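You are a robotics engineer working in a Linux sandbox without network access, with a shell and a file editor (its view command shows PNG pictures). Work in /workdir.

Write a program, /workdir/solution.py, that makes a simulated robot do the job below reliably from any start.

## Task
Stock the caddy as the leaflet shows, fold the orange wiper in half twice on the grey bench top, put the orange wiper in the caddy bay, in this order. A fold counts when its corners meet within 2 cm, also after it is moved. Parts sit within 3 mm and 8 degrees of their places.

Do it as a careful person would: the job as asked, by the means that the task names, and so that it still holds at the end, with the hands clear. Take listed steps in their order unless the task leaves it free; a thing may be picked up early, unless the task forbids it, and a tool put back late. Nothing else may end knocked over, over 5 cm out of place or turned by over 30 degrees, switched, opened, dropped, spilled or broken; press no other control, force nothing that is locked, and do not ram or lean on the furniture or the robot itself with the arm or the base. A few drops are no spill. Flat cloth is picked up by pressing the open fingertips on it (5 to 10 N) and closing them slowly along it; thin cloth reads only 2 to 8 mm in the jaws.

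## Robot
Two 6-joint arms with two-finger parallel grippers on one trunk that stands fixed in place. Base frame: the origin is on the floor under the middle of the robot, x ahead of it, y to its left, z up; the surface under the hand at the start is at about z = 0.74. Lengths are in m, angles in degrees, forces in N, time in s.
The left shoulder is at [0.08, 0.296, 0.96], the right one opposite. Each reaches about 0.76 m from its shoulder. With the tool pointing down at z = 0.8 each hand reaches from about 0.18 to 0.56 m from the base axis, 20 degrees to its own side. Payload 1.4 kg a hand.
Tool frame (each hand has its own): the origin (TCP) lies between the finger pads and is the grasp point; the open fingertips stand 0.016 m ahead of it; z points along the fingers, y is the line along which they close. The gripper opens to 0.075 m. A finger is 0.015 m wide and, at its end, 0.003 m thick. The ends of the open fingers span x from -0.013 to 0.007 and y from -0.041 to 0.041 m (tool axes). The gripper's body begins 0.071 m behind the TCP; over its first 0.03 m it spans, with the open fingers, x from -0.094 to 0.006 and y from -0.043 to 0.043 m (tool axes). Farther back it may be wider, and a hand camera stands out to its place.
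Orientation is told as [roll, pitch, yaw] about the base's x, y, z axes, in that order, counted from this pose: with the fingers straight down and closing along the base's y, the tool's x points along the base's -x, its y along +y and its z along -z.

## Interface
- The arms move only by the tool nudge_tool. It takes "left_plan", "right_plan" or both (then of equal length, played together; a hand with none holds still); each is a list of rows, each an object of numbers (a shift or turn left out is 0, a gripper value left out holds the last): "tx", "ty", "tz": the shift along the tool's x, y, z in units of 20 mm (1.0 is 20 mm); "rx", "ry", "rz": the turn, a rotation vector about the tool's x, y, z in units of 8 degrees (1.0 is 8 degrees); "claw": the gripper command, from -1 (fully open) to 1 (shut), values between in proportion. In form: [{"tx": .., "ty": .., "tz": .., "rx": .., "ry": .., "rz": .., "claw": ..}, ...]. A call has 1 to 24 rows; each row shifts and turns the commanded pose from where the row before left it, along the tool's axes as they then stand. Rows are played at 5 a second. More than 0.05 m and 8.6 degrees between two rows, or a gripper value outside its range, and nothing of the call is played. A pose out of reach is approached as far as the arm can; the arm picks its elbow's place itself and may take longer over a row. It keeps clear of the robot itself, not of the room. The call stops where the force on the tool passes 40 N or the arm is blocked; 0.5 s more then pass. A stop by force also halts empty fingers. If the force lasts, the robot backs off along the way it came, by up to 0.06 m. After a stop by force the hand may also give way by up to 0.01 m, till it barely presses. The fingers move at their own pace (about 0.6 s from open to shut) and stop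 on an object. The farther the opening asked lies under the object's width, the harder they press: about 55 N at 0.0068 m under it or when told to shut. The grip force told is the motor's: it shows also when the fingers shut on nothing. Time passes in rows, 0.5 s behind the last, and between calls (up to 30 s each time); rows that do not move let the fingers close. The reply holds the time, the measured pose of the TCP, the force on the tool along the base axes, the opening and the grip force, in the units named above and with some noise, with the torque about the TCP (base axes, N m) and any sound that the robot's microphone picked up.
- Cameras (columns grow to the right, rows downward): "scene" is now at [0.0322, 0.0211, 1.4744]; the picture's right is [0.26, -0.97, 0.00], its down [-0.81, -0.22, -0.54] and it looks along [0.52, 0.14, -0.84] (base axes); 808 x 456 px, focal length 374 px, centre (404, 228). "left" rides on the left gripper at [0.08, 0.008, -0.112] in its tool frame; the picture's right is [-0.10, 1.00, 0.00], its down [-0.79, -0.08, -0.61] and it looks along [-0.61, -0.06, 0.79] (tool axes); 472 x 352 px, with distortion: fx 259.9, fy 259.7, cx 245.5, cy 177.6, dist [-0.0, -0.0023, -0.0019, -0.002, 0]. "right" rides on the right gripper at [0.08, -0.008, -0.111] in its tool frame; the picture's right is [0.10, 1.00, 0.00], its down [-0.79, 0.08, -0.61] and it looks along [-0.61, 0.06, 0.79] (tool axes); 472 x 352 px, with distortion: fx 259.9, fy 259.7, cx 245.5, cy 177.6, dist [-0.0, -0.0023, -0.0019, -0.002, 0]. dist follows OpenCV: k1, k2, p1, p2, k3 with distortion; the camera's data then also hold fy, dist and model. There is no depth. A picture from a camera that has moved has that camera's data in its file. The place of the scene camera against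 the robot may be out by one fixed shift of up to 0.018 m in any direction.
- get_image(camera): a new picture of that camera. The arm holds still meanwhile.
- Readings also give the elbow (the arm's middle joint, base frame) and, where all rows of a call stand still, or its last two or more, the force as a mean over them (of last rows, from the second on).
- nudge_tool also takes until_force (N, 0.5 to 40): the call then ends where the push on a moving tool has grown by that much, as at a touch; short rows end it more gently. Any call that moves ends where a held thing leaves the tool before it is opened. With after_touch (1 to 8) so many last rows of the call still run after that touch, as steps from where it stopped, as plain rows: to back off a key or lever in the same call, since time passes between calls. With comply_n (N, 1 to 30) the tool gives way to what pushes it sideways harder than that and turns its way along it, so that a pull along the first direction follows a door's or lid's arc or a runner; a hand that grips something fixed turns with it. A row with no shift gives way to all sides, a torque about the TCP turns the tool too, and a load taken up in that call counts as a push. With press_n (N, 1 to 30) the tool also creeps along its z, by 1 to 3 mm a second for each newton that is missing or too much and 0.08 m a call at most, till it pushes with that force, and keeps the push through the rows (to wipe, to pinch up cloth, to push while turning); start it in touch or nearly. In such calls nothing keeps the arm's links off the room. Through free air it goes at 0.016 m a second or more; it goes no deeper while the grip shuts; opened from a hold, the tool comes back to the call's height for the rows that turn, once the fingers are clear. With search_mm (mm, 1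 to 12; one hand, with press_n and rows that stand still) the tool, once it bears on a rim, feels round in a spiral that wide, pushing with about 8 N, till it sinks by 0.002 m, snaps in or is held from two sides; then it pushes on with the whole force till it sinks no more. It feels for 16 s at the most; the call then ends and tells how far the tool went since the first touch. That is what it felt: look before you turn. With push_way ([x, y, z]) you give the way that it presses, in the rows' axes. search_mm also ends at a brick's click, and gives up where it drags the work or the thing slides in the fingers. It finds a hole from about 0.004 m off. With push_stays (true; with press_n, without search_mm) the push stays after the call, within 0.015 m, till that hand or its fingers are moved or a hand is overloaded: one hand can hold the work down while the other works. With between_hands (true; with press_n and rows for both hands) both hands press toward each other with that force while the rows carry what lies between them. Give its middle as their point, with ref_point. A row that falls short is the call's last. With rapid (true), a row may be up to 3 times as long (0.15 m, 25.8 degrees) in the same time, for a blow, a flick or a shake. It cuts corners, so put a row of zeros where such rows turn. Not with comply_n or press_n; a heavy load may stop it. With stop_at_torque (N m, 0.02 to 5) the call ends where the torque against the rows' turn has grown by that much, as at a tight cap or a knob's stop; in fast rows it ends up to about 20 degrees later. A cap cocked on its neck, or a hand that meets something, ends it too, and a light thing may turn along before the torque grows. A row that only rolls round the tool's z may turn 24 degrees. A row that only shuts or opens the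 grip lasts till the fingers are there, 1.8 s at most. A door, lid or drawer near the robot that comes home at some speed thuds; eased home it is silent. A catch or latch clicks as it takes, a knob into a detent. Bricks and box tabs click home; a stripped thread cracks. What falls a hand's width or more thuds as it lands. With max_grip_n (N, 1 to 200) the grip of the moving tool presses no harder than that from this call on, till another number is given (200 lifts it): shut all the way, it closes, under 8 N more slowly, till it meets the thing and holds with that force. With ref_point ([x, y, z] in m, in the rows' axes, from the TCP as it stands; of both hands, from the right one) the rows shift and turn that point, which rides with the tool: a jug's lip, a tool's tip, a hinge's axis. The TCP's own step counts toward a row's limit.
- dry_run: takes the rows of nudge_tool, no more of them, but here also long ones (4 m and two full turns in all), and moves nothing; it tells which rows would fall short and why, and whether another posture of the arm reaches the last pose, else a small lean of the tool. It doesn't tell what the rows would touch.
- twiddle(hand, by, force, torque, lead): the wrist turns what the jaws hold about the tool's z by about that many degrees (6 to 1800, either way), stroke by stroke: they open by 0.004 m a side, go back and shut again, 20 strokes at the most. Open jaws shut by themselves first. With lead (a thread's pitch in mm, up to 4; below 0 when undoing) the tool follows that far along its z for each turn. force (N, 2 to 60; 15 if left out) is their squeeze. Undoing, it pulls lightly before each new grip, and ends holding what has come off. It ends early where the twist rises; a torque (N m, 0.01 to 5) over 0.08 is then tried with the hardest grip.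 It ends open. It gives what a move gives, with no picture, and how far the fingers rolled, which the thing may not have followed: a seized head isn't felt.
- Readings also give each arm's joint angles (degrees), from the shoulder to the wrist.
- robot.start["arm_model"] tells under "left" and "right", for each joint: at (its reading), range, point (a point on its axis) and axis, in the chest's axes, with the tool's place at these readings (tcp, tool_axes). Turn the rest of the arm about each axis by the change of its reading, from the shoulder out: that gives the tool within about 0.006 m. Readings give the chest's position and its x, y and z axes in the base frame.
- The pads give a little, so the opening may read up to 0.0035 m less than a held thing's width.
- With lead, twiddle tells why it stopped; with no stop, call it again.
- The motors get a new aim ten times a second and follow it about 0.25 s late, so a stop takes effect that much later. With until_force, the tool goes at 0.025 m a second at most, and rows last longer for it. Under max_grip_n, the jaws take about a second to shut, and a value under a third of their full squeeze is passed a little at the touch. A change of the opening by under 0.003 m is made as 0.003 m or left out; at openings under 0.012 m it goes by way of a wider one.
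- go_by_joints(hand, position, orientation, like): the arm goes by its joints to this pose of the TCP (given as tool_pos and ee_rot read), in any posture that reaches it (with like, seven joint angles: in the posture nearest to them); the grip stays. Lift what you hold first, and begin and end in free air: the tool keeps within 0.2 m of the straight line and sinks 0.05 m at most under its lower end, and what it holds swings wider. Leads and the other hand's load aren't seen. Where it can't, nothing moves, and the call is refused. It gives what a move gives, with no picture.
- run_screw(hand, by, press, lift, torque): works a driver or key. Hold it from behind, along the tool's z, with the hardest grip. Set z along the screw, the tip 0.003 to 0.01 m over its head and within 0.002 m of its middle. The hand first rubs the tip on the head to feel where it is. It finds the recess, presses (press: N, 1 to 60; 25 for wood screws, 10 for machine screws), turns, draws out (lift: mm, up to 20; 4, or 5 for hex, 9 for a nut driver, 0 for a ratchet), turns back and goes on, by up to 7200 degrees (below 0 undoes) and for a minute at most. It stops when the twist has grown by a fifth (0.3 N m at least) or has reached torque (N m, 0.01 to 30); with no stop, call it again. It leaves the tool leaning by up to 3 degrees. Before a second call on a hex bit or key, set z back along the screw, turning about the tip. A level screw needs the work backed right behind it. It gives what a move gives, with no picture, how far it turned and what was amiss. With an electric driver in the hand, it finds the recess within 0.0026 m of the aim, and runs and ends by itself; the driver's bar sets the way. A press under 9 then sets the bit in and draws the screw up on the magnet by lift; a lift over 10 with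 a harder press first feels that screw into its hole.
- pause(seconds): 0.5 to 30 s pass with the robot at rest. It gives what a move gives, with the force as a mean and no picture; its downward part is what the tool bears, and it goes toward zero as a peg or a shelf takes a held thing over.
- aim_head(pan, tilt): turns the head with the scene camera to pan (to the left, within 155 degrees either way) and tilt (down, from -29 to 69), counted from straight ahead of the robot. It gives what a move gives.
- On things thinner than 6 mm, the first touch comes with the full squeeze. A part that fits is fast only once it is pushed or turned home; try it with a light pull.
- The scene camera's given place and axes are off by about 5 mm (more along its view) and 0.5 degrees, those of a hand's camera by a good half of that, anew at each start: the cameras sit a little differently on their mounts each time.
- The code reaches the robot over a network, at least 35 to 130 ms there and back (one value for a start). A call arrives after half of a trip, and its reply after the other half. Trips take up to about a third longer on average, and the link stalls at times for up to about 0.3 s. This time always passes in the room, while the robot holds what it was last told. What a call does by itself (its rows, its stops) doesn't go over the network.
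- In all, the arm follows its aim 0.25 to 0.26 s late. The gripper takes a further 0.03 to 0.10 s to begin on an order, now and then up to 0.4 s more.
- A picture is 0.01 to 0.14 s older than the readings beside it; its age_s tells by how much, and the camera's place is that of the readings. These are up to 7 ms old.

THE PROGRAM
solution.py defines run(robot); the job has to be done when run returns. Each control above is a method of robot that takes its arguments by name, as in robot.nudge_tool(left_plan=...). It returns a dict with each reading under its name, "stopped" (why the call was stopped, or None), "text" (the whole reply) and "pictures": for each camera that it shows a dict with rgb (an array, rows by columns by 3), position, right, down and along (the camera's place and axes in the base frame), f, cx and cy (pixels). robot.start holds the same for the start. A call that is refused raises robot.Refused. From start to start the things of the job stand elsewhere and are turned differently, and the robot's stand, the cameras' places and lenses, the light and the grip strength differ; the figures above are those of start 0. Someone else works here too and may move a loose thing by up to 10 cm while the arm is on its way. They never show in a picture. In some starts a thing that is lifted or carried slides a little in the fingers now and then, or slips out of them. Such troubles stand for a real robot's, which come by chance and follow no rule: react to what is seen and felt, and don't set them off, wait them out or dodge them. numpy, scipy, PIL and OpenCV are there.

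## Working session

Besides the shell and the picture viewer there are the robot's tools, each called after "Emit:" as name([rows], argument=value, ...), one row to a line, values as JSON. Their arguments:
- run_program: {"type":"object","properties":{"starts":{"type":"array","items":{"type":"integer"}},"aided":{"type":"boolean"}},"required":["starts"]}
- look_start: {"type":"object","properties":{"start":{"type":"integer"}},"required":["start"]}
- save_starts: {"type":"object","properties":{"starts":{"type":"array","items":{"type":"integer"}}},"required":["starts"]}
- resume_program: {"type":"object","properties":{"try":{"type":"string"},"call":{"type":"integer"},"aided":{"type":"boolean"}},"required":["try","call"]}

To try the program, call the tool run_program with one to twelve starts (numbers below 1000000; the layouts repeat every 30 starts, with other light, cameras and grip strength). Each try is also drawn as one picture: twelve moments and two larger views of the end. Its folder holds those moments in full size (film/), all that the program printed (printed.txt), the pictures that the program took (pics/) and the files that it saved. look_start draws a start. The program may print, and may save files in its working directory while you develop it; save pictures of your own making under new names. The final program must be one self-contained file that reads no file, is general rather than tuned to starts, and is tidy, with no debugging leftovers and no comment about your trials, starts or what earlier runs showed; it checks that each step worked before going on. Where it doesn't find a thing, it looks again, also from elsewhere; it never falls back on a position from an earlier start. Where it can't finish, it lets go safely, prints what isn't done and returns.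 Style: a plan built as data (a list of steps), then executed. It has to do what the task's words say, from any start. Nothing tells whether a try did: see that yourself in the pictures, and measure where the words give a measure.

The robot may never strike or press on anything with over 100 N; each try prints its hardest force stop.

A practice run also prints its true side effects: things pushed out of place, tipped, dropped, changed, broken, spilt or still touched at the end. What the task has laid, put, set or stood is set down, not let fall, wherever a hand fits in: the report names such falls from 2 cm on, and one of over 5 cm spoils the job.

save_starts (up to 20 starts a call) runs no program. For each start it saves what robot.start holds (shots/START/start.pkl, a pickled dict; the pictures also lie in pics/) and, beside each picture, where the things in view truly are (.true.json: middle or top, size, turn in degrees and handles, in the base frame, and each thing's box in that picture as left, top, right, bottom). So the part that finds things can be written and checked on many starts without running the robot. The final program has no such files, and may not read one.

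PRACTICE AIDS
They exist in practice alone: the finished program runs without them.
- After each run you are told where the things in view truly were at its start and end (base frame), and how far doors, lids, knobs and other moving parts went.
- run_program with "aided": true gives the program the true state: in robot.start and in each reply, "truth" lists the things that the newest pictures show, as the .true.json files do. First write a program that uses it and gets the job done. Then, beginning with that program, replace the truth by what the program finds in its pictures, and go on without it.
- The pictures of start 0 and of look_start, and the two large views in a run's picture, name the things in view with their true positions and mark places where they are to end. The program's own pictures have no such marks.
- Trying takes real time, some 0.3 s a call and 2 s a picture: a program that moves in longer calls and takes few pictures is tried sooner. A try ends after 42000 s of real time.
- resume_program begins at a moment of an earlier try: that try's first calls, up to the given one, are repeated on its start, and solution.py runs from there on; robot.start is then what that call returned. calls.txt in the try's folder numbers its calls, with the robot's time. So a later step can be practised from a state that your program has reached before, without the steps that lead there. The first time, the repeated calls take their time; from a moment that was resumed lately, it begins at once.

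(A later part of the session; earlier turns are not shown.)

View /workdir/view/v.png

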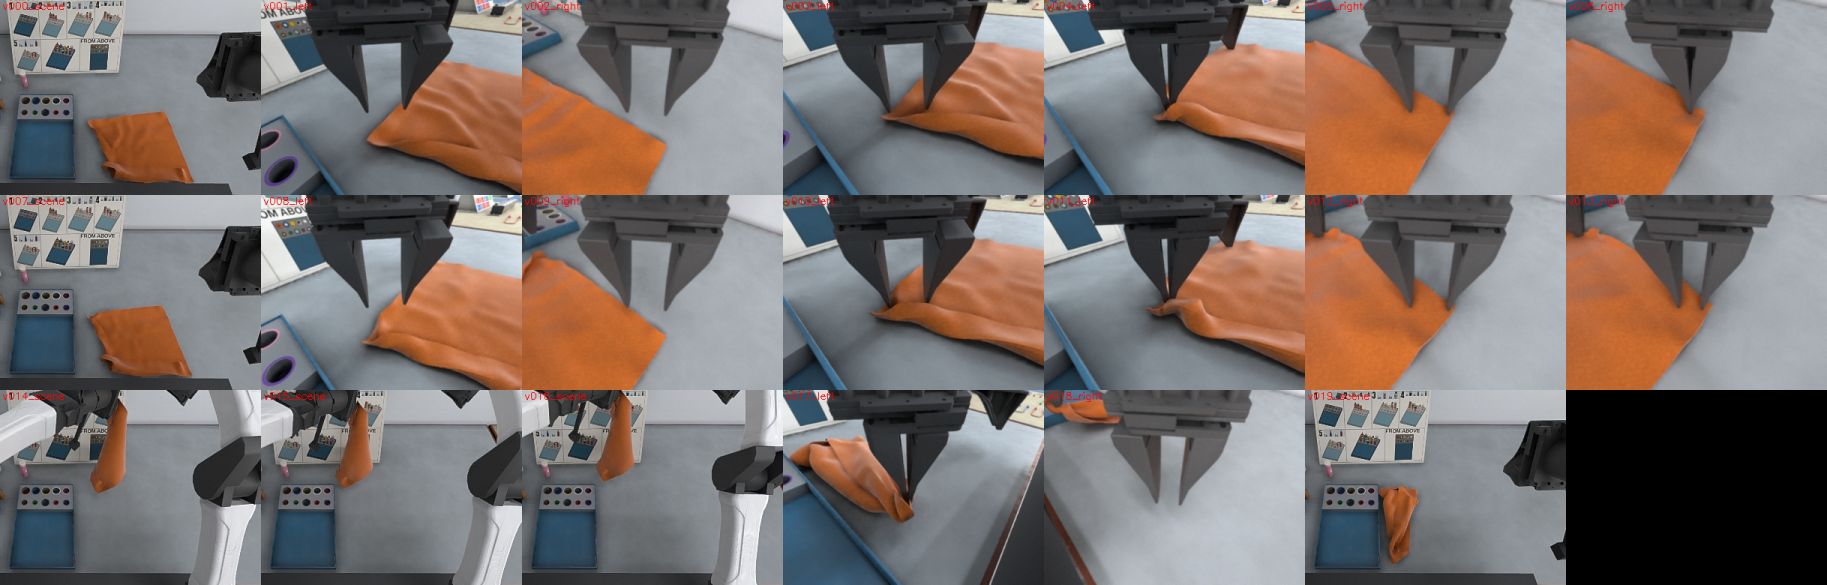

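```bash
cd /workdir; ls dev dev/src; wc -l dev/src/*.py dev/*.py
```

```text
dev:
L.sh
build.py
c1.py
c2.py
c3.py
c4.py
c5.py
cal.pkl
calcache.pkl
cu.py
dbg.py
e1.py
e2.py
e3.py
explore.py
fit1.py
fit2.py
geo0.py
hand0.py
kin.py
lib.py
mont.py
mv.py
old_wiper.py
p1.py
p1fit.py
parts0.py
parts1.py
src
tips0.py
trk.py
tu.py

dev/src:
00_head.py
10_arm.py
20_view.py
25_things.py
30_deck.py
35_parts.py
40_room.py
60_wiper.py
   106 dev/src/00_head.py
   262 dev/src/10_arm.py
   102 dev/src/20_view.py
   131 dev/src/25_things.py
   276 dev/src/30_deck.py
   201 dev/src/35_parts.py
   141 dev/src/40_room.py
   194 dev/src/60_wiper.py
    21 dev/build.py
    15 dev/c1.py
    43 dev/c2.py
    39 dev/c3.py
    71 dev/c4.py
    32 dev/c5.py
    30 dev/cu.py
    60 dev/dbg.py
    12 dev/e1.py
    32 dev/e2.py
    17 dev/e3.py
    31 dev/explore.py
    33 dev/fit1.py
    36 dev/fit2.py
    36 dev/geo0.py
    22 dev/hand0.py
    69 dev/kin.py
  1479 dev/lib.py
    22 dev/mont.py
    13 dev/mv.py
   149 dev/old_wiper.py
    25 dev/p1.py
    24 dev/p1fit.py
    19 dev/parts0.py
    17 dev/parts1.py
    17 dev/tips0.py
    87 dev/trk.py
    21 dev/tu.py
  3885 total
```

```bash
cd /workdir/dev; cat src/00_head.py src/10_arm.py
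```

```text
"""Stock the press care caddy, fold the orange wiper twice and lay it in the caddy's bay.

Lengths are in metres and angles in degrees unless a name says otherwise. A pose is a
4 x 4 matrix in the base frame. The arms' readings are some degrees off, so the program
first fits their errors to pictures of the caddy's deck and then works in corrected poses.
"""

from dataclasses import dataclass, field
from functools import cached_property
from itertools import product

import cv2
import numpy as np
from scipy import ndimage
from scipy.optimize import least_squares
from scipy.spatial.distance import cdist
from scipy.spatial.transform import Rotation

BENCH_Z = 0.74
UP = np.array([0.0, 0.0, 1.0])


class Trouble(Exception):
    """A step could not be done."""


# ---------------------------------------------------------------- poses


def pose_of(point, axes=np.eye(3)):
    pose = np.eye(4)
    pose[:3, :3], pose[:3, 3] = axes, point
    return pose


def small_motion(six):
    """The pose given by a shift and a rotation vector in radians."""
    return pose_of(six[:3], Rotation.from_rotvec(six[3:6]).as_matrix())


def turn_about_z(angle):
    return small_motion([0, 0, 0, 0, 0, np.radians(angle)])


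def six_of(pose):
    return np.r_[pose[:3, 3], Rotation.from_matrix(pose[:3, :3]).as_rotvec()]


def between(start, end):
    """The end pose as seen from the start pose."""
    return np.linalg.solve(start, end)


def carry(pose, points):
    return np.asarray(points) @ pose[:3, :3].T + pose[:3, 3]


def shifted(pose, by):
    return pose_of(pose[:3, 3] + by, pose[:3, :3])


def blend(start, end, share):
    turn = Rotation.from_matrix(start[:3, :3].T @ end[:3, :3]).as_rotvec()
    axes = start[:3, :3] @ Rotation.from_rotvec(turn * share).as_matrix()
    return pose_of(start[:3, 3] + share * (end[:3, 3] - start[:3, 3]), axes)


def gap(start, end):
    """Distance and angle between two poses."""
    six = six_of(between(start, end))
    return np.linalg.norm(six[:3]), np.degrees(np.linalg.norm(six[3:]))


def unit(vector):
    vector = np.asarray(vector, float)
    return vector / np.maximum(np.linalg.norm(vector, axis=-1, keepdims=True), 1e-12)


def level(heading):
    """The level unit vector with this heading."""
    angle = np.radians(heading)
    return np.stack([np.cos(angle), np.sin(angle), 0 * angle], -1)


def heading_of(vector):
    return np.degrees(np.arctan2(vector[..., 1], vector[..., 0]))


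def wrapped(angle):
    return (angle + 180) % 360 - 180


def at_height(point, z):
    return np.array([point[0], point[1], z])


def tool_axes(heading, lean, roll=0.0):
    """Axes of a tool whose fingers lean from straight down toward a heading."""
    angles = np.stack(np.broadcast_arrays(roll, -np.asarray(lean), heading), -1)
    return Rotation.from_euler("xyz", angles, degrees=True).as_matrix() * [-1, 1, -1]


def tool_pose(point, heading, lean, roll=0.0):
    return pose_of(point, tool_axes(heading, lean, roll))


# ---------------------------------------------------------------- the arms

SIDE = {"left": 1.0, "right": -1.0}
SHOULDER_OUT, UPPER_ARM, FOREARM, WRIST, HAND, TCP_ASIDE = 0.02, 0.264, 0.2522, 0.074, 0.1666, 0.044
FOREARM_BEND = np.radians(13.76)
JOINT_RANGE = np.array([[-148, 173], [-88, 118], [2, 175], [-88, 88], [2, 178], [-118, 118]], float)
FULL_OPENING = 0.075
FINGER_END = np.array([0.0, 0.0, 0.016])
CAMERA_PLACE = np.array([0.08, 0.0, -0.112])
# A finger from its tip up: z, the x of its sloping edge, its thickness.
FINGER_SHAPE = [(0.014, -0.010, 0.003), (0.005, -0.018, 0.004), (-0.005, -0.027, 0.005), (-0.015, -0.036, 0.007),
                (-0.027, -0.047, 0.012), (-0.040, -0.060, 0.017), (-0.057, -0.090, 0.023)]


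def arm_root(hand):
    return np.array([0.06, 0.3 * SIDE[hand], 0.96])


def solve_arm(hand, points, axes):
    """Joint angles for tool points and axes, and the length that the arm has to spare."""
    side = SIDE[hand]
    tool_x, tool_z = axes[..., :, 0], axes[..., :, 2]
    wrist = points - TCP_ASIDE * tool_x - HAND * tool_z - arm_root(hand)
    swing = heading_of(wrist)
    out, across = level(swing), level(swing + 90)
    pitch = np.arctan2((tool_z * out).sum(-1), tool_z[..., 2] + 0 * swing) % (2 * np.pi)
    far = (wrist * out).sum(-1) - WRIST * np.sin(pitch) - SHOULDER_OUT
    high = wrist[..., 2] - WRIST * np.cos(pitch)
    span = np.hypot(far, high)
    bend = np.arccos(np.clip((span**2 - UPPER_ARM**2 - FOREARM**2) / (2 * UPPER_ARM * FOREARM), -1, 1))
    shoulder = np.arctan2(far, high) - np.arctan2(FOREARM * np.sin(bend), UPPER_ARM + FOREARM * np.cos(bend))
    elbow = bend + FOREARM_BEND
    rest_x = np.cos(pitch)[..., None] * out - np.sin(pitch)[..., None] * UP
    twist = np.arctan2((np.cross(rest_x, tool_x) * tool_z).sum(-1), (rest_x * tool_x).sum(-1))
    sideways = np.pi / 2 + side * np.arcsin(np.clip((tool_z * across).sum(-1), -1, 1))
    angles = [-side * np.radians(swing), shoulder, elbow, pitch - shoulder - elbow, sideways, -side * twist]
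    return np.degrees(np.stack(angles, -1)), UPPER_ARM + FOREARM - span


def in_reach(hand, points, axes, spare=0.012, room=4.0):
    angles, left_over = solve_arm(hand, points, axes)
    inside = (angles > JOINT_RANGE[:, 0] + room) & (angles < JOINT_RANGE[:, 1] - room)
    return inside.all(-1) & (left_over > spare)


def joints_at(hand, pose):
    return solve_arm(hand, pose[:3, 3], pose[:3, :3])[0]


def arm_points(hand, angles):
    """The shoulder, the elbow and the two wrist points at these joint angles."""
    out = level(-SIDE[hand] * angles[..., :1])
    pitches = np.cumsum(np.radians(angles[..., 1:4]), -1) - [0, FOREARM_BEND, 0]
    links = (np.sin(pitches)[..., None] * out + np.cos(pitches)[..., None] * UP) * [[UPPER_ARM], [FOREARM], [WRIST]]
    return np.cumsum(np.concatenate([arm_root(hand) + SHOULDER_OUT * out, links], -2), -2)


def pose_at(hand, angles):
    side = SIDE[hand]
    points = arm_points(hand, angles)
    sideways, twist = np.radians(angles[4:])
    along, across = unit(points[3] - points[2]), level(90 - side * angles[0])
    tool_z = np.sin(sideways) * along - side * np.cos(sideways) * across
    rest_x = np.cross(across, along)
    tool_x = np.cos(twist) * rest_x - side * np.sin(twist) * np.cross(tool_z, rest_x)
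    axes = np.stack([tool_x, np.cross(tool_z, tool_x), tool_z], 1)
    return pose_of(points[3] + HAND * tool_z + TCP_ASIDE * tool_x, axes)


def hand_balls(hand, opening):
    """Balls that fill the hand, in the tool's frame: rows of x, y, z and radius."""
    balls = []
    for z, far_x, thick in FINGER_SHAPE:
        for x in np.linspace(0.007 - thick / 2, far_x + thick / 2, 2 + int((0.007 - far_x) / 0.014)):
            balls += [(x, side * (opening + thick) / 2, z, thick / 2) for side in (-1, 1)]
    balls += [(x, y, -0.076, 0.014) for x in (-0.082, -0.044, -0.006) for y in (-0.034, -0.011, 0.011, 0.034)]
    balls += [(-TCP_ASIDE, 0, z, 0.032) for z in (-0.11, -0.14, -0.17)]
    balls += [(x, 0.004 * SIDE[hand], -0.118, 0.008) for x in (0.005, 0.025, 0.045, 0.06)]
    return np.array(balls + [(0.084, 0.008 * SIDE[hand], -0.117, 0.019)])


def lowest_of(pose):
    """The height of the open hand's lowest point."""
    balls = hand_balls("left", FULL_OPENING)
    return (carry(pose, balls[:, :3])[:, 2] - balls[:, 3]).min()


def reading_error(hand, read, errors):
    """The motion that takes a pose as read to the real one.

    errors[:6] are joint offsets; errors[6:8] tell how far shoulder and wrist sag for each
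    metre that their loads stand out.
    """
    angles = joints_at(hand, read)
    points = arm_points(hand, angles)
    out = (points - points[0]) @ level(-SIDE[hand] * angles[0])
    offsets = errors[:6].copy()
    offsets[1] += errors[6] * (out[1] + out[2] + out[3]) / 3
    offsets[3] += errors[7] * (out[3] - out[2])
    return pose_at(hand, angles + offsets) @ np.linalg.inv(pose_at(hand, angles))


@dataclass
class Arm:
    """What is known of one arm: readings, last command, fitted errors."""

    hand: str
    errors: np.ndarray = field(default_factory=lambda: np.zeros(8))
    camera_error: np.ndarray = field(default_factory=lambda: np.eye(4))
    read: np.ndarray = None
    command: np.ndarray = None
    force: np.ndarray = None
    opening: float = FULL_OPENING

    def take(self, reply):
        roll, pitch, yaw = reply[f"{self.hand}_ee_rot"]
        self.read = tool_pose(reply[f"{self.hand}_tool_pos"], yaw, -pitch, roll)
        self.force = np.array(reply.get(f"{self.hand}_mean force", reply[f"{self.hand}_contact_force"]))
        self.opening = reply[f"{self.hand}_opening"]

    def real(self, read):
        return reading_error(self.hand, read, self.errors) @ read

    def as_read(self, real):
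        read = real
        for _ in range(3):
            read = np.linalg.solve(reading_error(self.hand, read, self.errors), real)
        return read

    @property
    def pose(self):
        return self.real(self.read)

    @property
    def point(self):
        return self.pose[:3, 3]


def claw_for(opening):
    return float(np.clip(1 - 2 * opening / FULL_OPENING, -1, 1))


def row_between(start, end):
    six = six_of(between(start, end))
    values = np.r_[six[:3] / 0.02, np.degrees(six[3:]) / 8]
    return dict(zip(("tx", "ty", "tz", "rx", "ry", "rz"), values.tolist()))


class Rig:
    """The robot, moved and read in corrected poses."""

    def __init__(self, robot):
        self.robot = robot
        self.arms = {hand: Arm(hand) for hand in SIDE}
        self.scene_error = np.eye(4)
        self.take(robot.start)
        for arm in self.arms.values():
            arm.command = arm.read

    def take(self, reply):
        for arm in self.arms.values():
            arm.take(reply)
        return reply

    def play(self, ways, step=0.04, opening=None, rest=0, **options):
        """Command hands through equally many poses as read; tells why it stopped, if it did."""
        commands = {hand: [self.arms[hand].command] for hand in ways}
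        for goals in zip(*ways.values()):
            starts = [commands[hand][-1] for hand in ways]
            gaps = np.array([gap(start, goal) for start, goal in zip(starts, goals)])
            count = max(1, int(np.ceil((gaps / [step, min(8.0, 400 * step)]).max() - 1e-6)))
            for hand, start, goal in zip(ways, starts, goals):
                commands[hand] += [blend(start, goal, (k + 1) / count) for k in range(count)]
        plans = {}
        for hand, poses in commands.items():
            poses += poses[-1:] * rest
            plans[hand] = [row_between(*pair) for pair in zip(poses, poses[1:])]
            if opening is not None:
                plans[hand][0]["claw"] = claw_for(opening)
        total = len(next(iter(plans.values())))
        for part in np.array_split(np.arange(total), -(-total // 24)):
            rows = {f"{hand}_plan": [plan[k] for k in part] for hand, plan in plans.items()}
            reply = self.take(self.robot.nudge_tool(**rows, **options))
            for hand in ways:
                arm = self.arms[hand]
                arm.command = commands[hand][part[-1] + 1]
                dbg_move(self, hand, reply, options)  #dbg
                if reply["stopped"] or "press_n" in options or gap(arm.command, arm.read)[0] > 0.02:
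                    arm.command = arm.read
            if reply["stopped"]:
                return reply["stopped"]
        return None

    def move(self, hand, *poses, **options):
        return self.move_together({hand: poses}, **options)

    def move_together(self, ways, **options):
        return self.play({hand: [self.arms[hand].as_read(pose) for pose in way] for hand, way in ways.items()},
                         **options)

    def push(self, hand, by, **options):
        """Shift the command, so that whatever the hand trails it by is kept."""
        return self.play({hand: [shifted(self.arms[hand].command, by)]}, **options)

    def lift_off(self, hands, height):
        """Rise after pressing, which leaves the commands at an unknown depth, and take them anew."""
        self.play({hand: [shifted(self.arms[hand].command, height * UP)] for hand in hands}, step=0.02)
        for hand in hands:
            self.arms[hand].command = self.arms[hand].read

    def settle(self, poses, within=0.001, tries=4):
        """Lead the commands past poses until friction lets the hands come to them."""
        goals = {hand: self.arms[hand].as_read(pose) for hand, pose in poses.items()}
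        for _ in range(tries):
            ways = {hand: [self.arms[hand].command @ between(self.arms[hand].read, goal)]
                    for hand, goal in goals.items() if (np.array(gap(self.arms[hand].read, goal)) > (within, 0.7)).any()}
            if ways:
                self.play(ways)

    def set_jaws(self, hand, opening, **options):
        self.push(hand, 0, opening=opening, **options)
        return self.arms[hand].opening

    def sweep(self, shifts, start, end, **options):
        """Move the fingers slowly between two openings while the hands shift."""
        count = int(abs(end - start) / 0.0035)
        plans = {}
        for hand, by in shifts.items():
            command = self.arms[hand].command
            row = row_between(command, shifted(command, by / count))
            rows = [{**row, "claw": claw_for(opening)} for opening in np.linspace(start, end, count + 1)[1:]]
            plans[f"{hand}_plan"] = [{}] * (3 if options else 0) + rows + [{}] * 2
        reply = self.take(self.robot.nudge_tool(**plans, **options))
        for hand, by in shifts.items():
            arm = self.arms[hand]
            arm.command = arm.read if options or reply["stopped"] else shifted(arm.command, by)
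            dbg_move(self, hand, reply, {})  #dbg

    def swing(self, goals, **options):
        """Take hands to poses by turning their joints evenly, never sinking below both ends."""
        ways = {}
        for hand, goal in goals.items():
            arm = self.arms[hand]
            ends = arm.command, arm.as_read(goal)
            start, end = (joints_at(hand, pose) for pose in ends)
            way = [pose_at(hand, start + share * (end - start)) for share in (0.25, 0.5, 0.75)]
            floor = min(map(lowest_of, ends))
            ways[hand] = [shifted(pose, UP * max(0, floor - lowest_of(pose))) for pose in way] + [ends[1]]
        return self.play(ways, **options)

    def look(self, camera):
        view = View(self.robot.get_image(camera=camera)["pictures"][camera])
        if camera == "scene":
            view.pose = view.given @ self.scene_error
        else:
            arm = self.arms[camera]
            view.read, view.tool, view.opening = arm.read, arm.pose, arm.opening
            view.pose = reading_error(camera, arm.read, arm.errors) @ view.given @ arm.camera_error
        dbg_view(self, camera, view)  #dbg
        return view
```

```bash
cd /workdir/dev; cat src/20_view.py src/25_things.py src/30_deck.py
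```

```text
# ---------------------------------------------------------------- pictures


class View:
    """A picture without lens distortion, and the pose of its camera."""

    def __init__(self, picture):
        self.focal = np.array([picture["f"], picture.get("fy", picture["f"])])
        self.centre = np.array([picture["cx"], picture["cy"]])
        self.rgb = picture["rgb"].astype(np.float32)
        if "dist" in picture:
            matrix = np.r_[np.c_[np.diag(self.focal), self.centre], [UP]]
            maps = cv2.initUndistortRectifyMap(matrix, np.asarray(picture["dist"], float), None, matrix,
                                               self.rgb.shape[1::-1], cv2.CV_32FC1)
            self.rgb = cv2.remap(self.rgb, *maps, cv2.INTER_LINEAR, borderMode=cv2.BORDER_REPLICATE)
        axes = np.stack([picture["right"], picture["down"], picture["along"]], 1)
        self.given = self.pose = pose_of(picture["position"], Rotation.from_matrix(axes).as_matrix())
        self.read = self.tool = self.opening = None

    @property
    def eye(self):
        return self.pose[:3, 3]

    @cached_property
    def smooth(self):
        return blurred(self.rgb, 0.7)

    def project(self, points, pose=None):
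        pose = self.pose if pose is None else pose
        local = (np.asarray(points) - pose[:3, 3]) @ pose[:3, :3]
        return local[..., :2] / np.maximum(local[..., 2:], 1e-3) * self.focal + self.centre

    def rays(self, pixels):
        flat = (np.asarray(pixels, float) - self.centre) / self.focal
        return unit(np.concatenate([flat, np.ones_like(flat[..., :1])], -1) @ self.pose[:3, :3].T)

    def on_plane(self, pixels, z):
        rays = self.rays(pixels)
        return self.eye + rays * (z - self.eye[2]) / np.minimum(rays[..., 2:], -1e-3)

    def inside(self, pixels, border=2):
        return ((pixels >= border) & (pixels < np.array(self.rgb.shape[1::-1]) - 1 - border)).all(-1)

    def sample(self, pixels, image=None):
        image = self.rgb if image is None else image
        places = pixels.reshape(-1, pixels.shape[-2], 2).astype(np.float32)
        values = cv2.remap(image, places, None, cv2.INTER_LINEAR, borderMode=cv2.BORDER_REPLICATE)
        return values.reshape(pixels.shape[:-1] + image.shape[2:])


class Chart:
    """A level grid of cells; rows run along the base's x, columns along its y."""

    def __init__(self, low, high, cell):
        self.low, self.cell = np.array(low[:2], float), cell
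        self.shape = tuple(np.ceil((np.array(high[:2]) - self.low) / cell).astype(int) + 1)

    def points(self, z):
        places = self.place(np.moveaxis(np.indices(self.shape), 0, -1))
        return np.concatenate([places, np.full(self.shape + (1,), z)], -1)

    def place(self, cells):
        return self.low + np.asarray(cells) * self.cell

    def cells(self, points):
        return (np.asarray(points)[..., :2] - self.low) / self.cell

    def read(self, values, points, outside=0.0):
        cells = np.moveaxis(self.cells(points), -1, 0)
        return ndimage.map_coordinates(values.astype(float), cells, order=1, cval=outside)


def blurred(image, sigma):
    return cv2.GaussianBlur(image.astype(np.float32), (0, 0), sigma)


def tint(rgb):
    """Colour without brightness."""
    logs = np.log(np.asarray(rgb, np.float32) + 20)
    return logs - logs.mean(-1, keepdims=True)


def largest_patch(mask):
    labels, count = ndimage.label(mask)
    return labels == 1 + np.argmax(np.bincount(labels.ravel())[1:]) if count else mask


def peaks(scores, places):
    """Where each row of scores is highest, between the evenly spaced places; how high; if inside."""
    best = np.clip(scores.argmax(1), 1, len(places) - 2)
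    before, top, after = (scores[np.arange(len(best)), best + k] for k in (-1, 0, 1))
    share = np.clip((before - after) / np.minimum(2 * (before - 2 * top + after), -1e-6), -1, 1)
    return places[best] + share * (places[1] - places[0]), top, (top >= before) & (top >= after)


def image_normals(view, points, tangents, pose=None):
    """Pixels of points on a curve and the curve's unit normals in the picture."""
    pixels = view.project(points, pose)
    along = view.project(points + 1e-4 * tangents, pose) - pixels
    return pixels, unit(np.stack([along[..., 1], -along[..., 0]], -1))


# ---------------------------------------------------------------- the caddy and its parts

CADDY_HALF = np.array([0.15, 0.10])
DECK_Z = BENCH_Z + 0.024
BAY_Z = BENCH_Z + 0.004
BAY_MIDDLE, BAY_HALF = np.array([-0.05, 0.0, 0.0]), 0.096

# How the parts' paints look beside a bench top of (128, 128, 128).
PAINTS = {
    "orange": (175, 90, 25), "blue": (40, 75, 160), "yellow": (180, 140, 20), "white": (195, 188, 180),
    "pink": (185, 90, 125), "brown": (125, 72, 38), "green": (18, 100, 35), "black": (35, 34, 34),
    "red": (145, 22, 22), "purple": (85, 40, 125), "gold": (165, 125, 35), "beige": (165, 145, 115),
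    "lens": (140, 160, 170),
}


@dataclass(frozen=True)
class Kind:
    """A part as the leaflet shows it: the step it goes in at, its socket and its shape.

    The shape lists height, radius (both in mm) and the paint of the band that ends there,
    from the foot up; the body's straight side is its first band after the foot's taper.
    """

    name: str
    step: int
    row: int
    column: int
    ring: float
    shape: tuple
    label: tuple = (0, 0)

    @property
    def socket(self):
        """The socket's mouth in the caddy's frame."""
        return np.array([(0.121, 0.072)[self.row], 0.037 * (2 - self.column), DECK_Z])

    @cached_property
    def heights(self):
        return np.array([band[0] for band in self.shape]) / 1000

    @cached_property
    def radii(self):
        return np.array([band[1] for band in self.shape]) / 1000

    @property
    def paint(self):
        return self.shape[2][2]

    @property
    def radius(self):
        return self.radii[2]

    @property
    def length(self):
        return self.heights[-1]

    def radius_at(self, heights):
        return np.interp(heights, self.heights, self.radii)


def body(paint, radius, height):
    return (0, radius - 2.5, None), (4, radius, paint), (height, radius, paint)


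def brush(handle, bristles):
    return body(handle, 9, 49) + ((55, 6.5, handle), (63, 6.2, None), (81, 7.5, bristles), (82, 6.5, bristles),
                                  (82, 0, bristles))


def gauge(paint):
    return body(paint, 7, 45) + ((48, 4.5, paint), (48, 2.4, paint), (65, 2.4, None), (65, 0, None))


KINDS = [
    Kind("oil bottle", 2, 0, 0, 0.0168, body("orange", 14, 52) + (
        (61, 7.5, "orange"), (69, 7.5, "red"), (71, 3, "red"), (88, 1.2, "red"), (88, 0, "red")), (22, 43)),
    Kind("spirit bottle", 2, 0, 1, 0.0158, body("blue", 13, 54) + (
        (62, 7.5, "blue"), (75, 7.5, "white"), (75, 0, "white")), (22, 43)),
    Kind("grease pot", 2, 0, 2, 0.0158, body("yellow", 13, 39) + (
        (39, 13.5, "yellow"), (49, 13.5, "yellow"), (49, 0, "yellow")), (19, 37)),
    Kind("polish bottle", 3, 0, 3, 0.0147, body("white", 12, 49) + (
        (56, 7.5, "white"), (69, 7.5, "black"), (69, 0, "black")), (24, 40)),
    Kind("swab tube", 3, 0, 4, 0.0127, body("pink", 10, 70) + (
        (70, 10.5, "pink"), (80, 10.5, "white"), (80, 0, "white")), (28, 55)),
    Kind("brass brush", 4, 1, 0, 0.0117, brush("brown", "gold")),
    Kind("go gauge", 4, 1, 1, 0.0097, gauge("green")),
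    Kind("loupe", 4, 1, 2, 0.0137, body("black", 11, 42) + ((42, 9.5, "black"), (42, 0, "lens"))),
    Kind("no-go gauge", 5, 1, 3, 0.0097, gauge("red")),
    Kind("bristle brush", 5, 1, 4, 0.0118, brush("purple", "beige")),
]


@dataclass
class Part:
    """Where a part is: the middle of its foot and the unit vector toward its top."""

    kind: Kind
    foot: np.ndarray
    axis: np.ndarray = field(default_factory=UP.copy)
    seated: bool = False

    @property
    def middle(self):
        return self.foot + self.axis * self.kind.length / 2

    @property
    def tilt(self):
        return np.degrees(np.arccos(np.clip(self.axis[2], -1, 1)))

    def moved(self, motion):
        return Part(self.kind, carry(motion, self.foot), motion[:3, :3] @ self.axis)

    def distance(self, points):
        """How far points lie outside the part."""
        offsets = points - self.foot
        along = offsets @ self.axis
        aside = np.sqrt(np.maximum((offsets**2).sum(-1) - along**2, 0))
        kind = self.kind
        wide = kind.radii > kind.radius - 0.001
        stages = (kind.radii.max(), kind.heights[wide].max() + 0.003), (kind.radii[4:].max(), kind.length)
        gaps = [(aside - radius, np.maximum(along - top, -along)) for radius, top in stages]
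        return np.min([np.minimum(np.maximum(a, b), 0) + np.hypot(np.maximum(a, 0), np.maximum(b, 0))
                       for a, b in gaps], 0)


def caddy_pose(x, y, heading):
    """The caddy's frame: on the floor under its middle, x toward the deck."""
    return pose_of([x, y, 0], Rotation.from_euler("z", heading, degrees=True).as_matrix())


# ---------------------------------------------------------------- finding the caddy

BENCH_CHART = Chart((0.10, -0.62), (0.90, 0.62), 0.002)


def bench_colour(view):
    """The colour of the bare bench, which takes up most of the middle of the work area."""
    pixels = view.project(Chart((0.35, -0.35), (0.65, 0.35), 0.01).points(BENCH_Z))
    colours = view.sample(pixels)[view.inside(pixels)]
    tints = tint(colours)
    plain = np.linalg.norm(tints - np.median(tints, 0), axis=1) < 0.08
    return np.median(colours[plain], 0)


def blueness(view):
    tints = tint(view.rgb) - tint(bench_colour(view))
    return tints @ np.float32([-0.8, 0.2, 0.6])


def caddy_outline(caddy, eye):
    """Points along the caddy's outline as seen from the eye, and outward directions."""
    points, outward = [], []
    for axis in (0, 1):
        for sign in (-1, 1):
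            local = np.zeros((30, 3))
            local[:, axis] = sign * CADDY_HALF[axis]
            local[:, 1 - axis] = np.linspace(-0.9, 0.9, 30) * CADDY_HALF[1 - axis]
            side, normal = carry(caddy, local), sign * caddy[:3, axis]
            side[:, 2] = np.where((eye - side) @ normal > 0, BENCH_Z, DECK_Z)
            points.append(side)
            outward.append(np.tile(normal, (30, 1)))
    return np.concatenate(points), np.concatenate(outward)


def outline_marks(view, caddy, blue, reach):
    """Where the caddy's outline is seen: points in its frame, their pixels and normals."""
    points, outward = caddy_outline(caddy, view.eye)
    pixels, normals = image_normals(view, points, np.cross(UP, outward))
    normals *= np.sign(((view.project(points + 1e-3 * outward) - pixels) * normals).sum(1, keepdims=True))
    steps = np.arange(-reach, reach + 0.1, 0.5)
    inner, outer = (view.sample(pixels[:, None] + (steps + aside)[:, None] * normals[:, None], blue)
                    for aside in (-0.75, 0.75))
    offsets, strength, found = peaks(inner - outer, steps)
    found &= strength > 0.04
    return carry(np.linalg.inv(caddy), points[found]), (pixels + offsets[:, None] * normals)[found], normals[found]


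def find_caddy(view):
    """The caddy's pose from a scene picture, or None."""
    blue = blueness(view)
    pixels = view.project(BENCH_CHART.points(BAY_Z))
    mask = (view.sample(pixels, blurred(blue, 1.0)) > 0.2) & view.inside(pixels)
    bay = largest_patch(ndimage.binary_opening(mask, np.ones((15, 15))))
    if bay.sum() * BENCH_CHART.cell**2 < 0.025:
        return None
    middle, _, heading = cv2.minAreaRect(BENCH_CHART.place(np.argwhere(bay)).astype(np.float32))
    heading = (heading + 45) % 90 - 45
    guess = np.r_[middle - BAY_MIDDLE[0] * level(heading)[:2], heading]
    for reach in (8, 5, 3, 2):
        points, seen, normals = outline_marks(view, caddy_pose(*guess), blue, reach)
        if len(points) < 50:
            return None
        guess = least_squares(lambda v: ((view.project(carry(caddy_pose(*v), points)) - seen) * normals).sum(1),
                              guess, loss="cauchy", f_scale=reach / 4, x_scale=[0.01, 0.01, 1]).x
    return caddy_pose(*guess)


def ring_samples(count):
    """Points round the deck's coloured rings in the caddy's frame, outward directions, hues."""
    rings = [kind for kind in KINDS if kind.paint not in ("white", "black")]
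    around = level(np.arange(count) * 360 / count)
    points = np.concatenate([kind.socket + kind.ring * around for kind in rings])
    return points, np.tile(around, (len(rings), 1)), np.repeat([PAINTS[kind.paint] for kind in rings], count, 0)


def search_deck(view, camera, reach):
    """A rough pose of the camera in the caddy's frame, from a guess that may be far off."""
    points, _, colours = ring_samples(16)
    tints = tint(blurred(view.rgb, 1.0))
    ridges = blurred(tints, 1.0) - blurred(tints, 4.0)
    border = 4 * reach
    maps = {colour: np.pad(np.clip(ridges @ unit(tint(colour)).astype(np.float32), -0.03, 0.08), border)
            for colour in set(map(tuple, colours))}
    sight = carry(np.linalg.inv(camera), points.mean(0))
    best = (-np.inf, camera, None)
    for turn in np.radians(np.arange(-9, 10, 3)):
        for nearer in (-0.04, 0.0, 0.04):
            trial = camera @ small_motion(np.r_[sight * nearer, unit(sight) * turn])
            pixels = np.round(view.project(points, trial)).astype(int)
            votes = np.zeros((2 * reach + 1,) * 2, np.float32)
            for colour, (u, v) in zip(colours, np.maximum(pixels + border - reach, 0)):
                window = maps[tuple(colour)][v:v + 2 * reach + 1, u:u + 2 * reach + 1]
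                if window.shape == votes.shape:
                    votes += window
            if votes.max() > best[0]:
                v, u = np.unravel_index(votes.argmax(), votes.shape)
                best = (votes.max(), trial, pixels + [u - reach, v - reach])
    _, camera, pixels = best
    fit = least_squares(lambda six: np.r_[(view.project(points, camera @ small_motion(six)) - pixels).ravel(),
                                          six[:3] / 0.002], np.zeros(6))
    return camera @ small_motion(fit.x)


def ring_marks(view, camera, points, outward, colours, reach):
    """The middle of each ring's coloured line, looked for across where it is expected."""
    pixels, normals = image_normals(view, points, np.cross(UP, outward), camera)
    half_width = np.abs(((view.project(points + 0.0014 * outward, camera) - pixels) * normals).sum(1))
    steps = np.arange(-reach, reach + 0.1, 0.5)
    hues = unit(colours - colours.mean(1, keepdims=True))

    def strength(aside):
        places = pixels[:, None] + (steps + aside[:, None])[..., None] * normals[:, None]
        return (view.sample(places) * hues[:, None]).sum(-1)

    line = sum(strength(k * half_width / 2) for k in (-1, 0, 1)) / 3
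    flanks = strength(-half_width - 1.8), strength(half_width + 1.8)
    offsets, height, found = peaks(line - sum(flanks) / 2, steps)
    nearest = np.abs(steps - offsets[:, None]).argmin(1)
    uneven = np.abs(flanks[0] - flanks[1])[np.arange(len(nearest)), nearest]
    found &= (height > 5) & (uneven < 0.9 * height) & view.inside(pixels, 6)
    return pixels + offsets[:, None] * normals, normals, found


@dataclass
class Sighting:
    """A camera's pose in the caddy's frame, and the covariance of its six errors."""

    view: View
    camera: np.ndarray
    spread: np.ndarray
    marks: int

    @property
    def caddy(self):
        return self.view.pose @ np.linalg.inv(self.camera)


def sight_deck(view, caddy, search=0, hidden=None):
    """Fit the deck's rings to a hand camera's picture; None if too little of them is seen."""
    camera = between(caddy, view.pose)
    if search:
        camera = search_deck(view, camera, search)
    points, outward, colours = ring_samples(32)
    if hidden is not None:
        free = ~hidden(view.project(points, camera))
        points, outward, colours = points[free], outward[free], colours[free]
    trust = np.repeat([1 / 0.05, 1 / 0.2], 3)
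    six = np.zeros(6)
    for reach in (5, 4, 3, 2, 1.5):
        if len(points) < 30:
            return None
        seen, normals, found = ring_marks(view, camera @ small_motion(six), points, outward, colours, reach)

        def misses(trial):
            pixels = view.project(points[found], camera @ small_motion(trial))
            return np.r_[((pixels - seen[found]) * normals[found]).sum(1), trial * trust]

        fit = least_squares(misses, six, loss="cauchy", f_scale=reach / 4)
        six = fit.x
    marks = int((np.abs(fit.fun[:-6]) < 0.7).sum())
    if marks < 30:
        return None
    return Sighting(view, camera @ small_motion(six), np.linalg.inv(fit.jac.T @ fit.jac), marks)


# ---------------------------------------------------------------- calibration

FINGERTIPS = np.array([[0.005, -0.0385, 0.015], [0.005, 0.0385, 0.015]])


def seen_fingertips(views):
    """Pixels of the open fingertips: they stay dark while all else changes between pictures."""
    view = views[0]
    grey = np.sort([each.rgb.mean(-1) for each in views], 0)[-2]
    tips = []
    for guess in view.project(carry(view.read, FINGERTIPS), view.given):
        corner = np.round(guess).astype(int) - (22, 25)
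        window = cv2.resize(grey[corner[1]:corner[1] + 55, corner[0]:corner[0] + 45], None, fx=4, fy=4)
        dark, bright = np.percentile(window, [3, 50])
        rows, columns = np.nonzero(largest_patch(window < dark + 0.45 * (bright - dark)))
        end = rows < rows.min() + 10
        tip = corner + (np.array([columns[end].mean(), rows.min()]) + 0.5) / 4 - 0.5
        tips.append(tip if np.linalg.norm(tip - guess) < 20 else guess)
    return np.array(tips)


def fit_arms(rig, sightings, caddy):
    """Fit both arms' errors and the caddy's pose to sightings of the deck; returns that pose."""
    usual = np.r_[np.zeros(6), 0.5, 3.7, np.zeros(6)]
    spread = np.r_[1, 1, 1, 1.5, 2.5, 4, 1.0, 1.5, [0.003] * 3, [np.radians(0.35)] * 3]
    wobble = np.diag(np.repeat([0.0006, np.radians(0.12)], 3) ** 2)
    weights = {hand: [np.linalg.inv(np.linalg.cholesky(each.spread + wobble)) for each in group]
               for hand, group in sightings.items()}
    tips = {hand: seen_fingertips([each.view for each in group]) for hand, group in sightings.items()}
    dbg_save('tips', tips=tips)  #dbg

    def unpack(values):
        errors = dict(zip(sightings, usual + values[3:].reshape(-1, len(usual)) * spread))
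        return caddy @ caddy_pose(*(values[:3] * [0.012, 0.012, 0.5])), errors

    def misses(values):
        place, errors = unpack(values)
        terms = [values]
        for hand, group in sightings.items():
            mount = small_motion(errors[hand][8:])
            for each, weight in zip(group, weights[hand]):
                camera = reading_error(hand, each.view.read, errors[hand]) @ each.view.given @ mount
                terms.append(weight @ six_of(between(place @ each.camera, camera)))
            view = group[0].view
            pixels = view.project(carry(view.read, FINGERTIPS), view.given @ mount)
            terms.append((pixels - tips[hand]).ravel() / 0.8)
        return np.concatenate(terms)

    fit = least_squares(misses, np.zeros(3 + len(usual) * len(sightings)), loss="soft_l1", f_scale=2.0, max_nfev=20)
    place, errors = unpack(fit.x)
    dbg('cal', np.sqrt(np.mean(fit.fun**2)), place[:2, 3], {h: np.r_[e[:8], e[8:11] * 1e3, np.degrees(e[11:])] for h, e in errors.items()})  #dbg
    for hand, values in errors.items():
        rig.arms[hand].errors, rig.arms[hand].camera_error = values[:8], small_motion(values[8:])
    return place


def fit_scene_camera(view, caddy, seen_caddy):
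    """The correction that makes the scene camera see the caddy where the hands found it."""
    points, seen, normals = outline_marks(view, seen_caddy, blueness(view), 2)
    points = carry(caddy, points)
    spread = np.repeat([0.009, np.radians(0.3)], 3)

    def misses(values):
        pixels = view.project(points, view.given @ small_motion(values * spread))
        return np.r_[((pixels - seen) * normals).sum(1) / 1.5, values]

    return small_motion(least_squares(misses, np.zeros(6), loss="soft_l1").x * spread)


def deck_viewpoints(hand, caddy, count=7):
    """Varied tool poses, clear of all on the bench, from which the hand's camera sees the deck."""
    deck = carry(caddy, [0.096, 0.0, DECK_Z])
    straight = heading_of(deck - arm_root(hand))
    poses = []
    for aside, lean, roll in product(range(-40, 41, 20), range(0, 46, 15), (-15, 0, 15)):
        axes = tool_axes(straight + aside, lean, roll)
        for distance in np.arange(0.18, 0.40, 0.02):
            pose = pose_of(deck - distance * unit(axes @ [-0.36, 0.0, 0.93]) - axes @ CAMERA_PLACE, axes)
            wrist = arm_points(hand, joints_at(hand, pose))[2]
            if (lowest_of(pose) > BENCH_Z + 0.115 and wrist[1] < caddy[1, 3] + 0.28
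                    and in_reach(hand, pose[:3, 3], axes, spare=0.02)):
                poses.append(pose)
                break
    angles = np.array([joints_at(hand, pose) for pose in poses])
    apart = np.linalg.norm(angles[:, None] - angles, axis=-1)
    chosen = [apart.sum(1).argmin()]
    while len(chosen) < min(count, len(poses)):
        chosen.append(apart[chosen].min(0).argmax())
    return [poses[k] for k in sorted(chosen, key=lambda k: angles[k, 5])]


def park_pose(hand):
    return tool_pose([0.28, 0.29 * SIDE[hand], 1.14], 0, 55)


def calibrate(rig, caddy):
    """Show the deck to both hands' cameras and fit the arms; returns the caddy's pose."""
    sightings = {}
    for hand in SIDE:
        sightings[hand] = []
        for pose in deck_viewpoints(hand, caddy):
            rig.swing({hand: pose})
            sighting = sight_deck(rig.look(hand), caddy, search=50)
            if sighting and sighting.marks > 100:
                sightings[hand].append(sighting)
        rig.swing({hand: park_pose(hand)})
        if len(sightings[hand]) < 4:
            raise Trouble(f"the {hand} hand's camera does not find the caddy's deck")
    return fit_arms(rig, sightings, caddy)
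```

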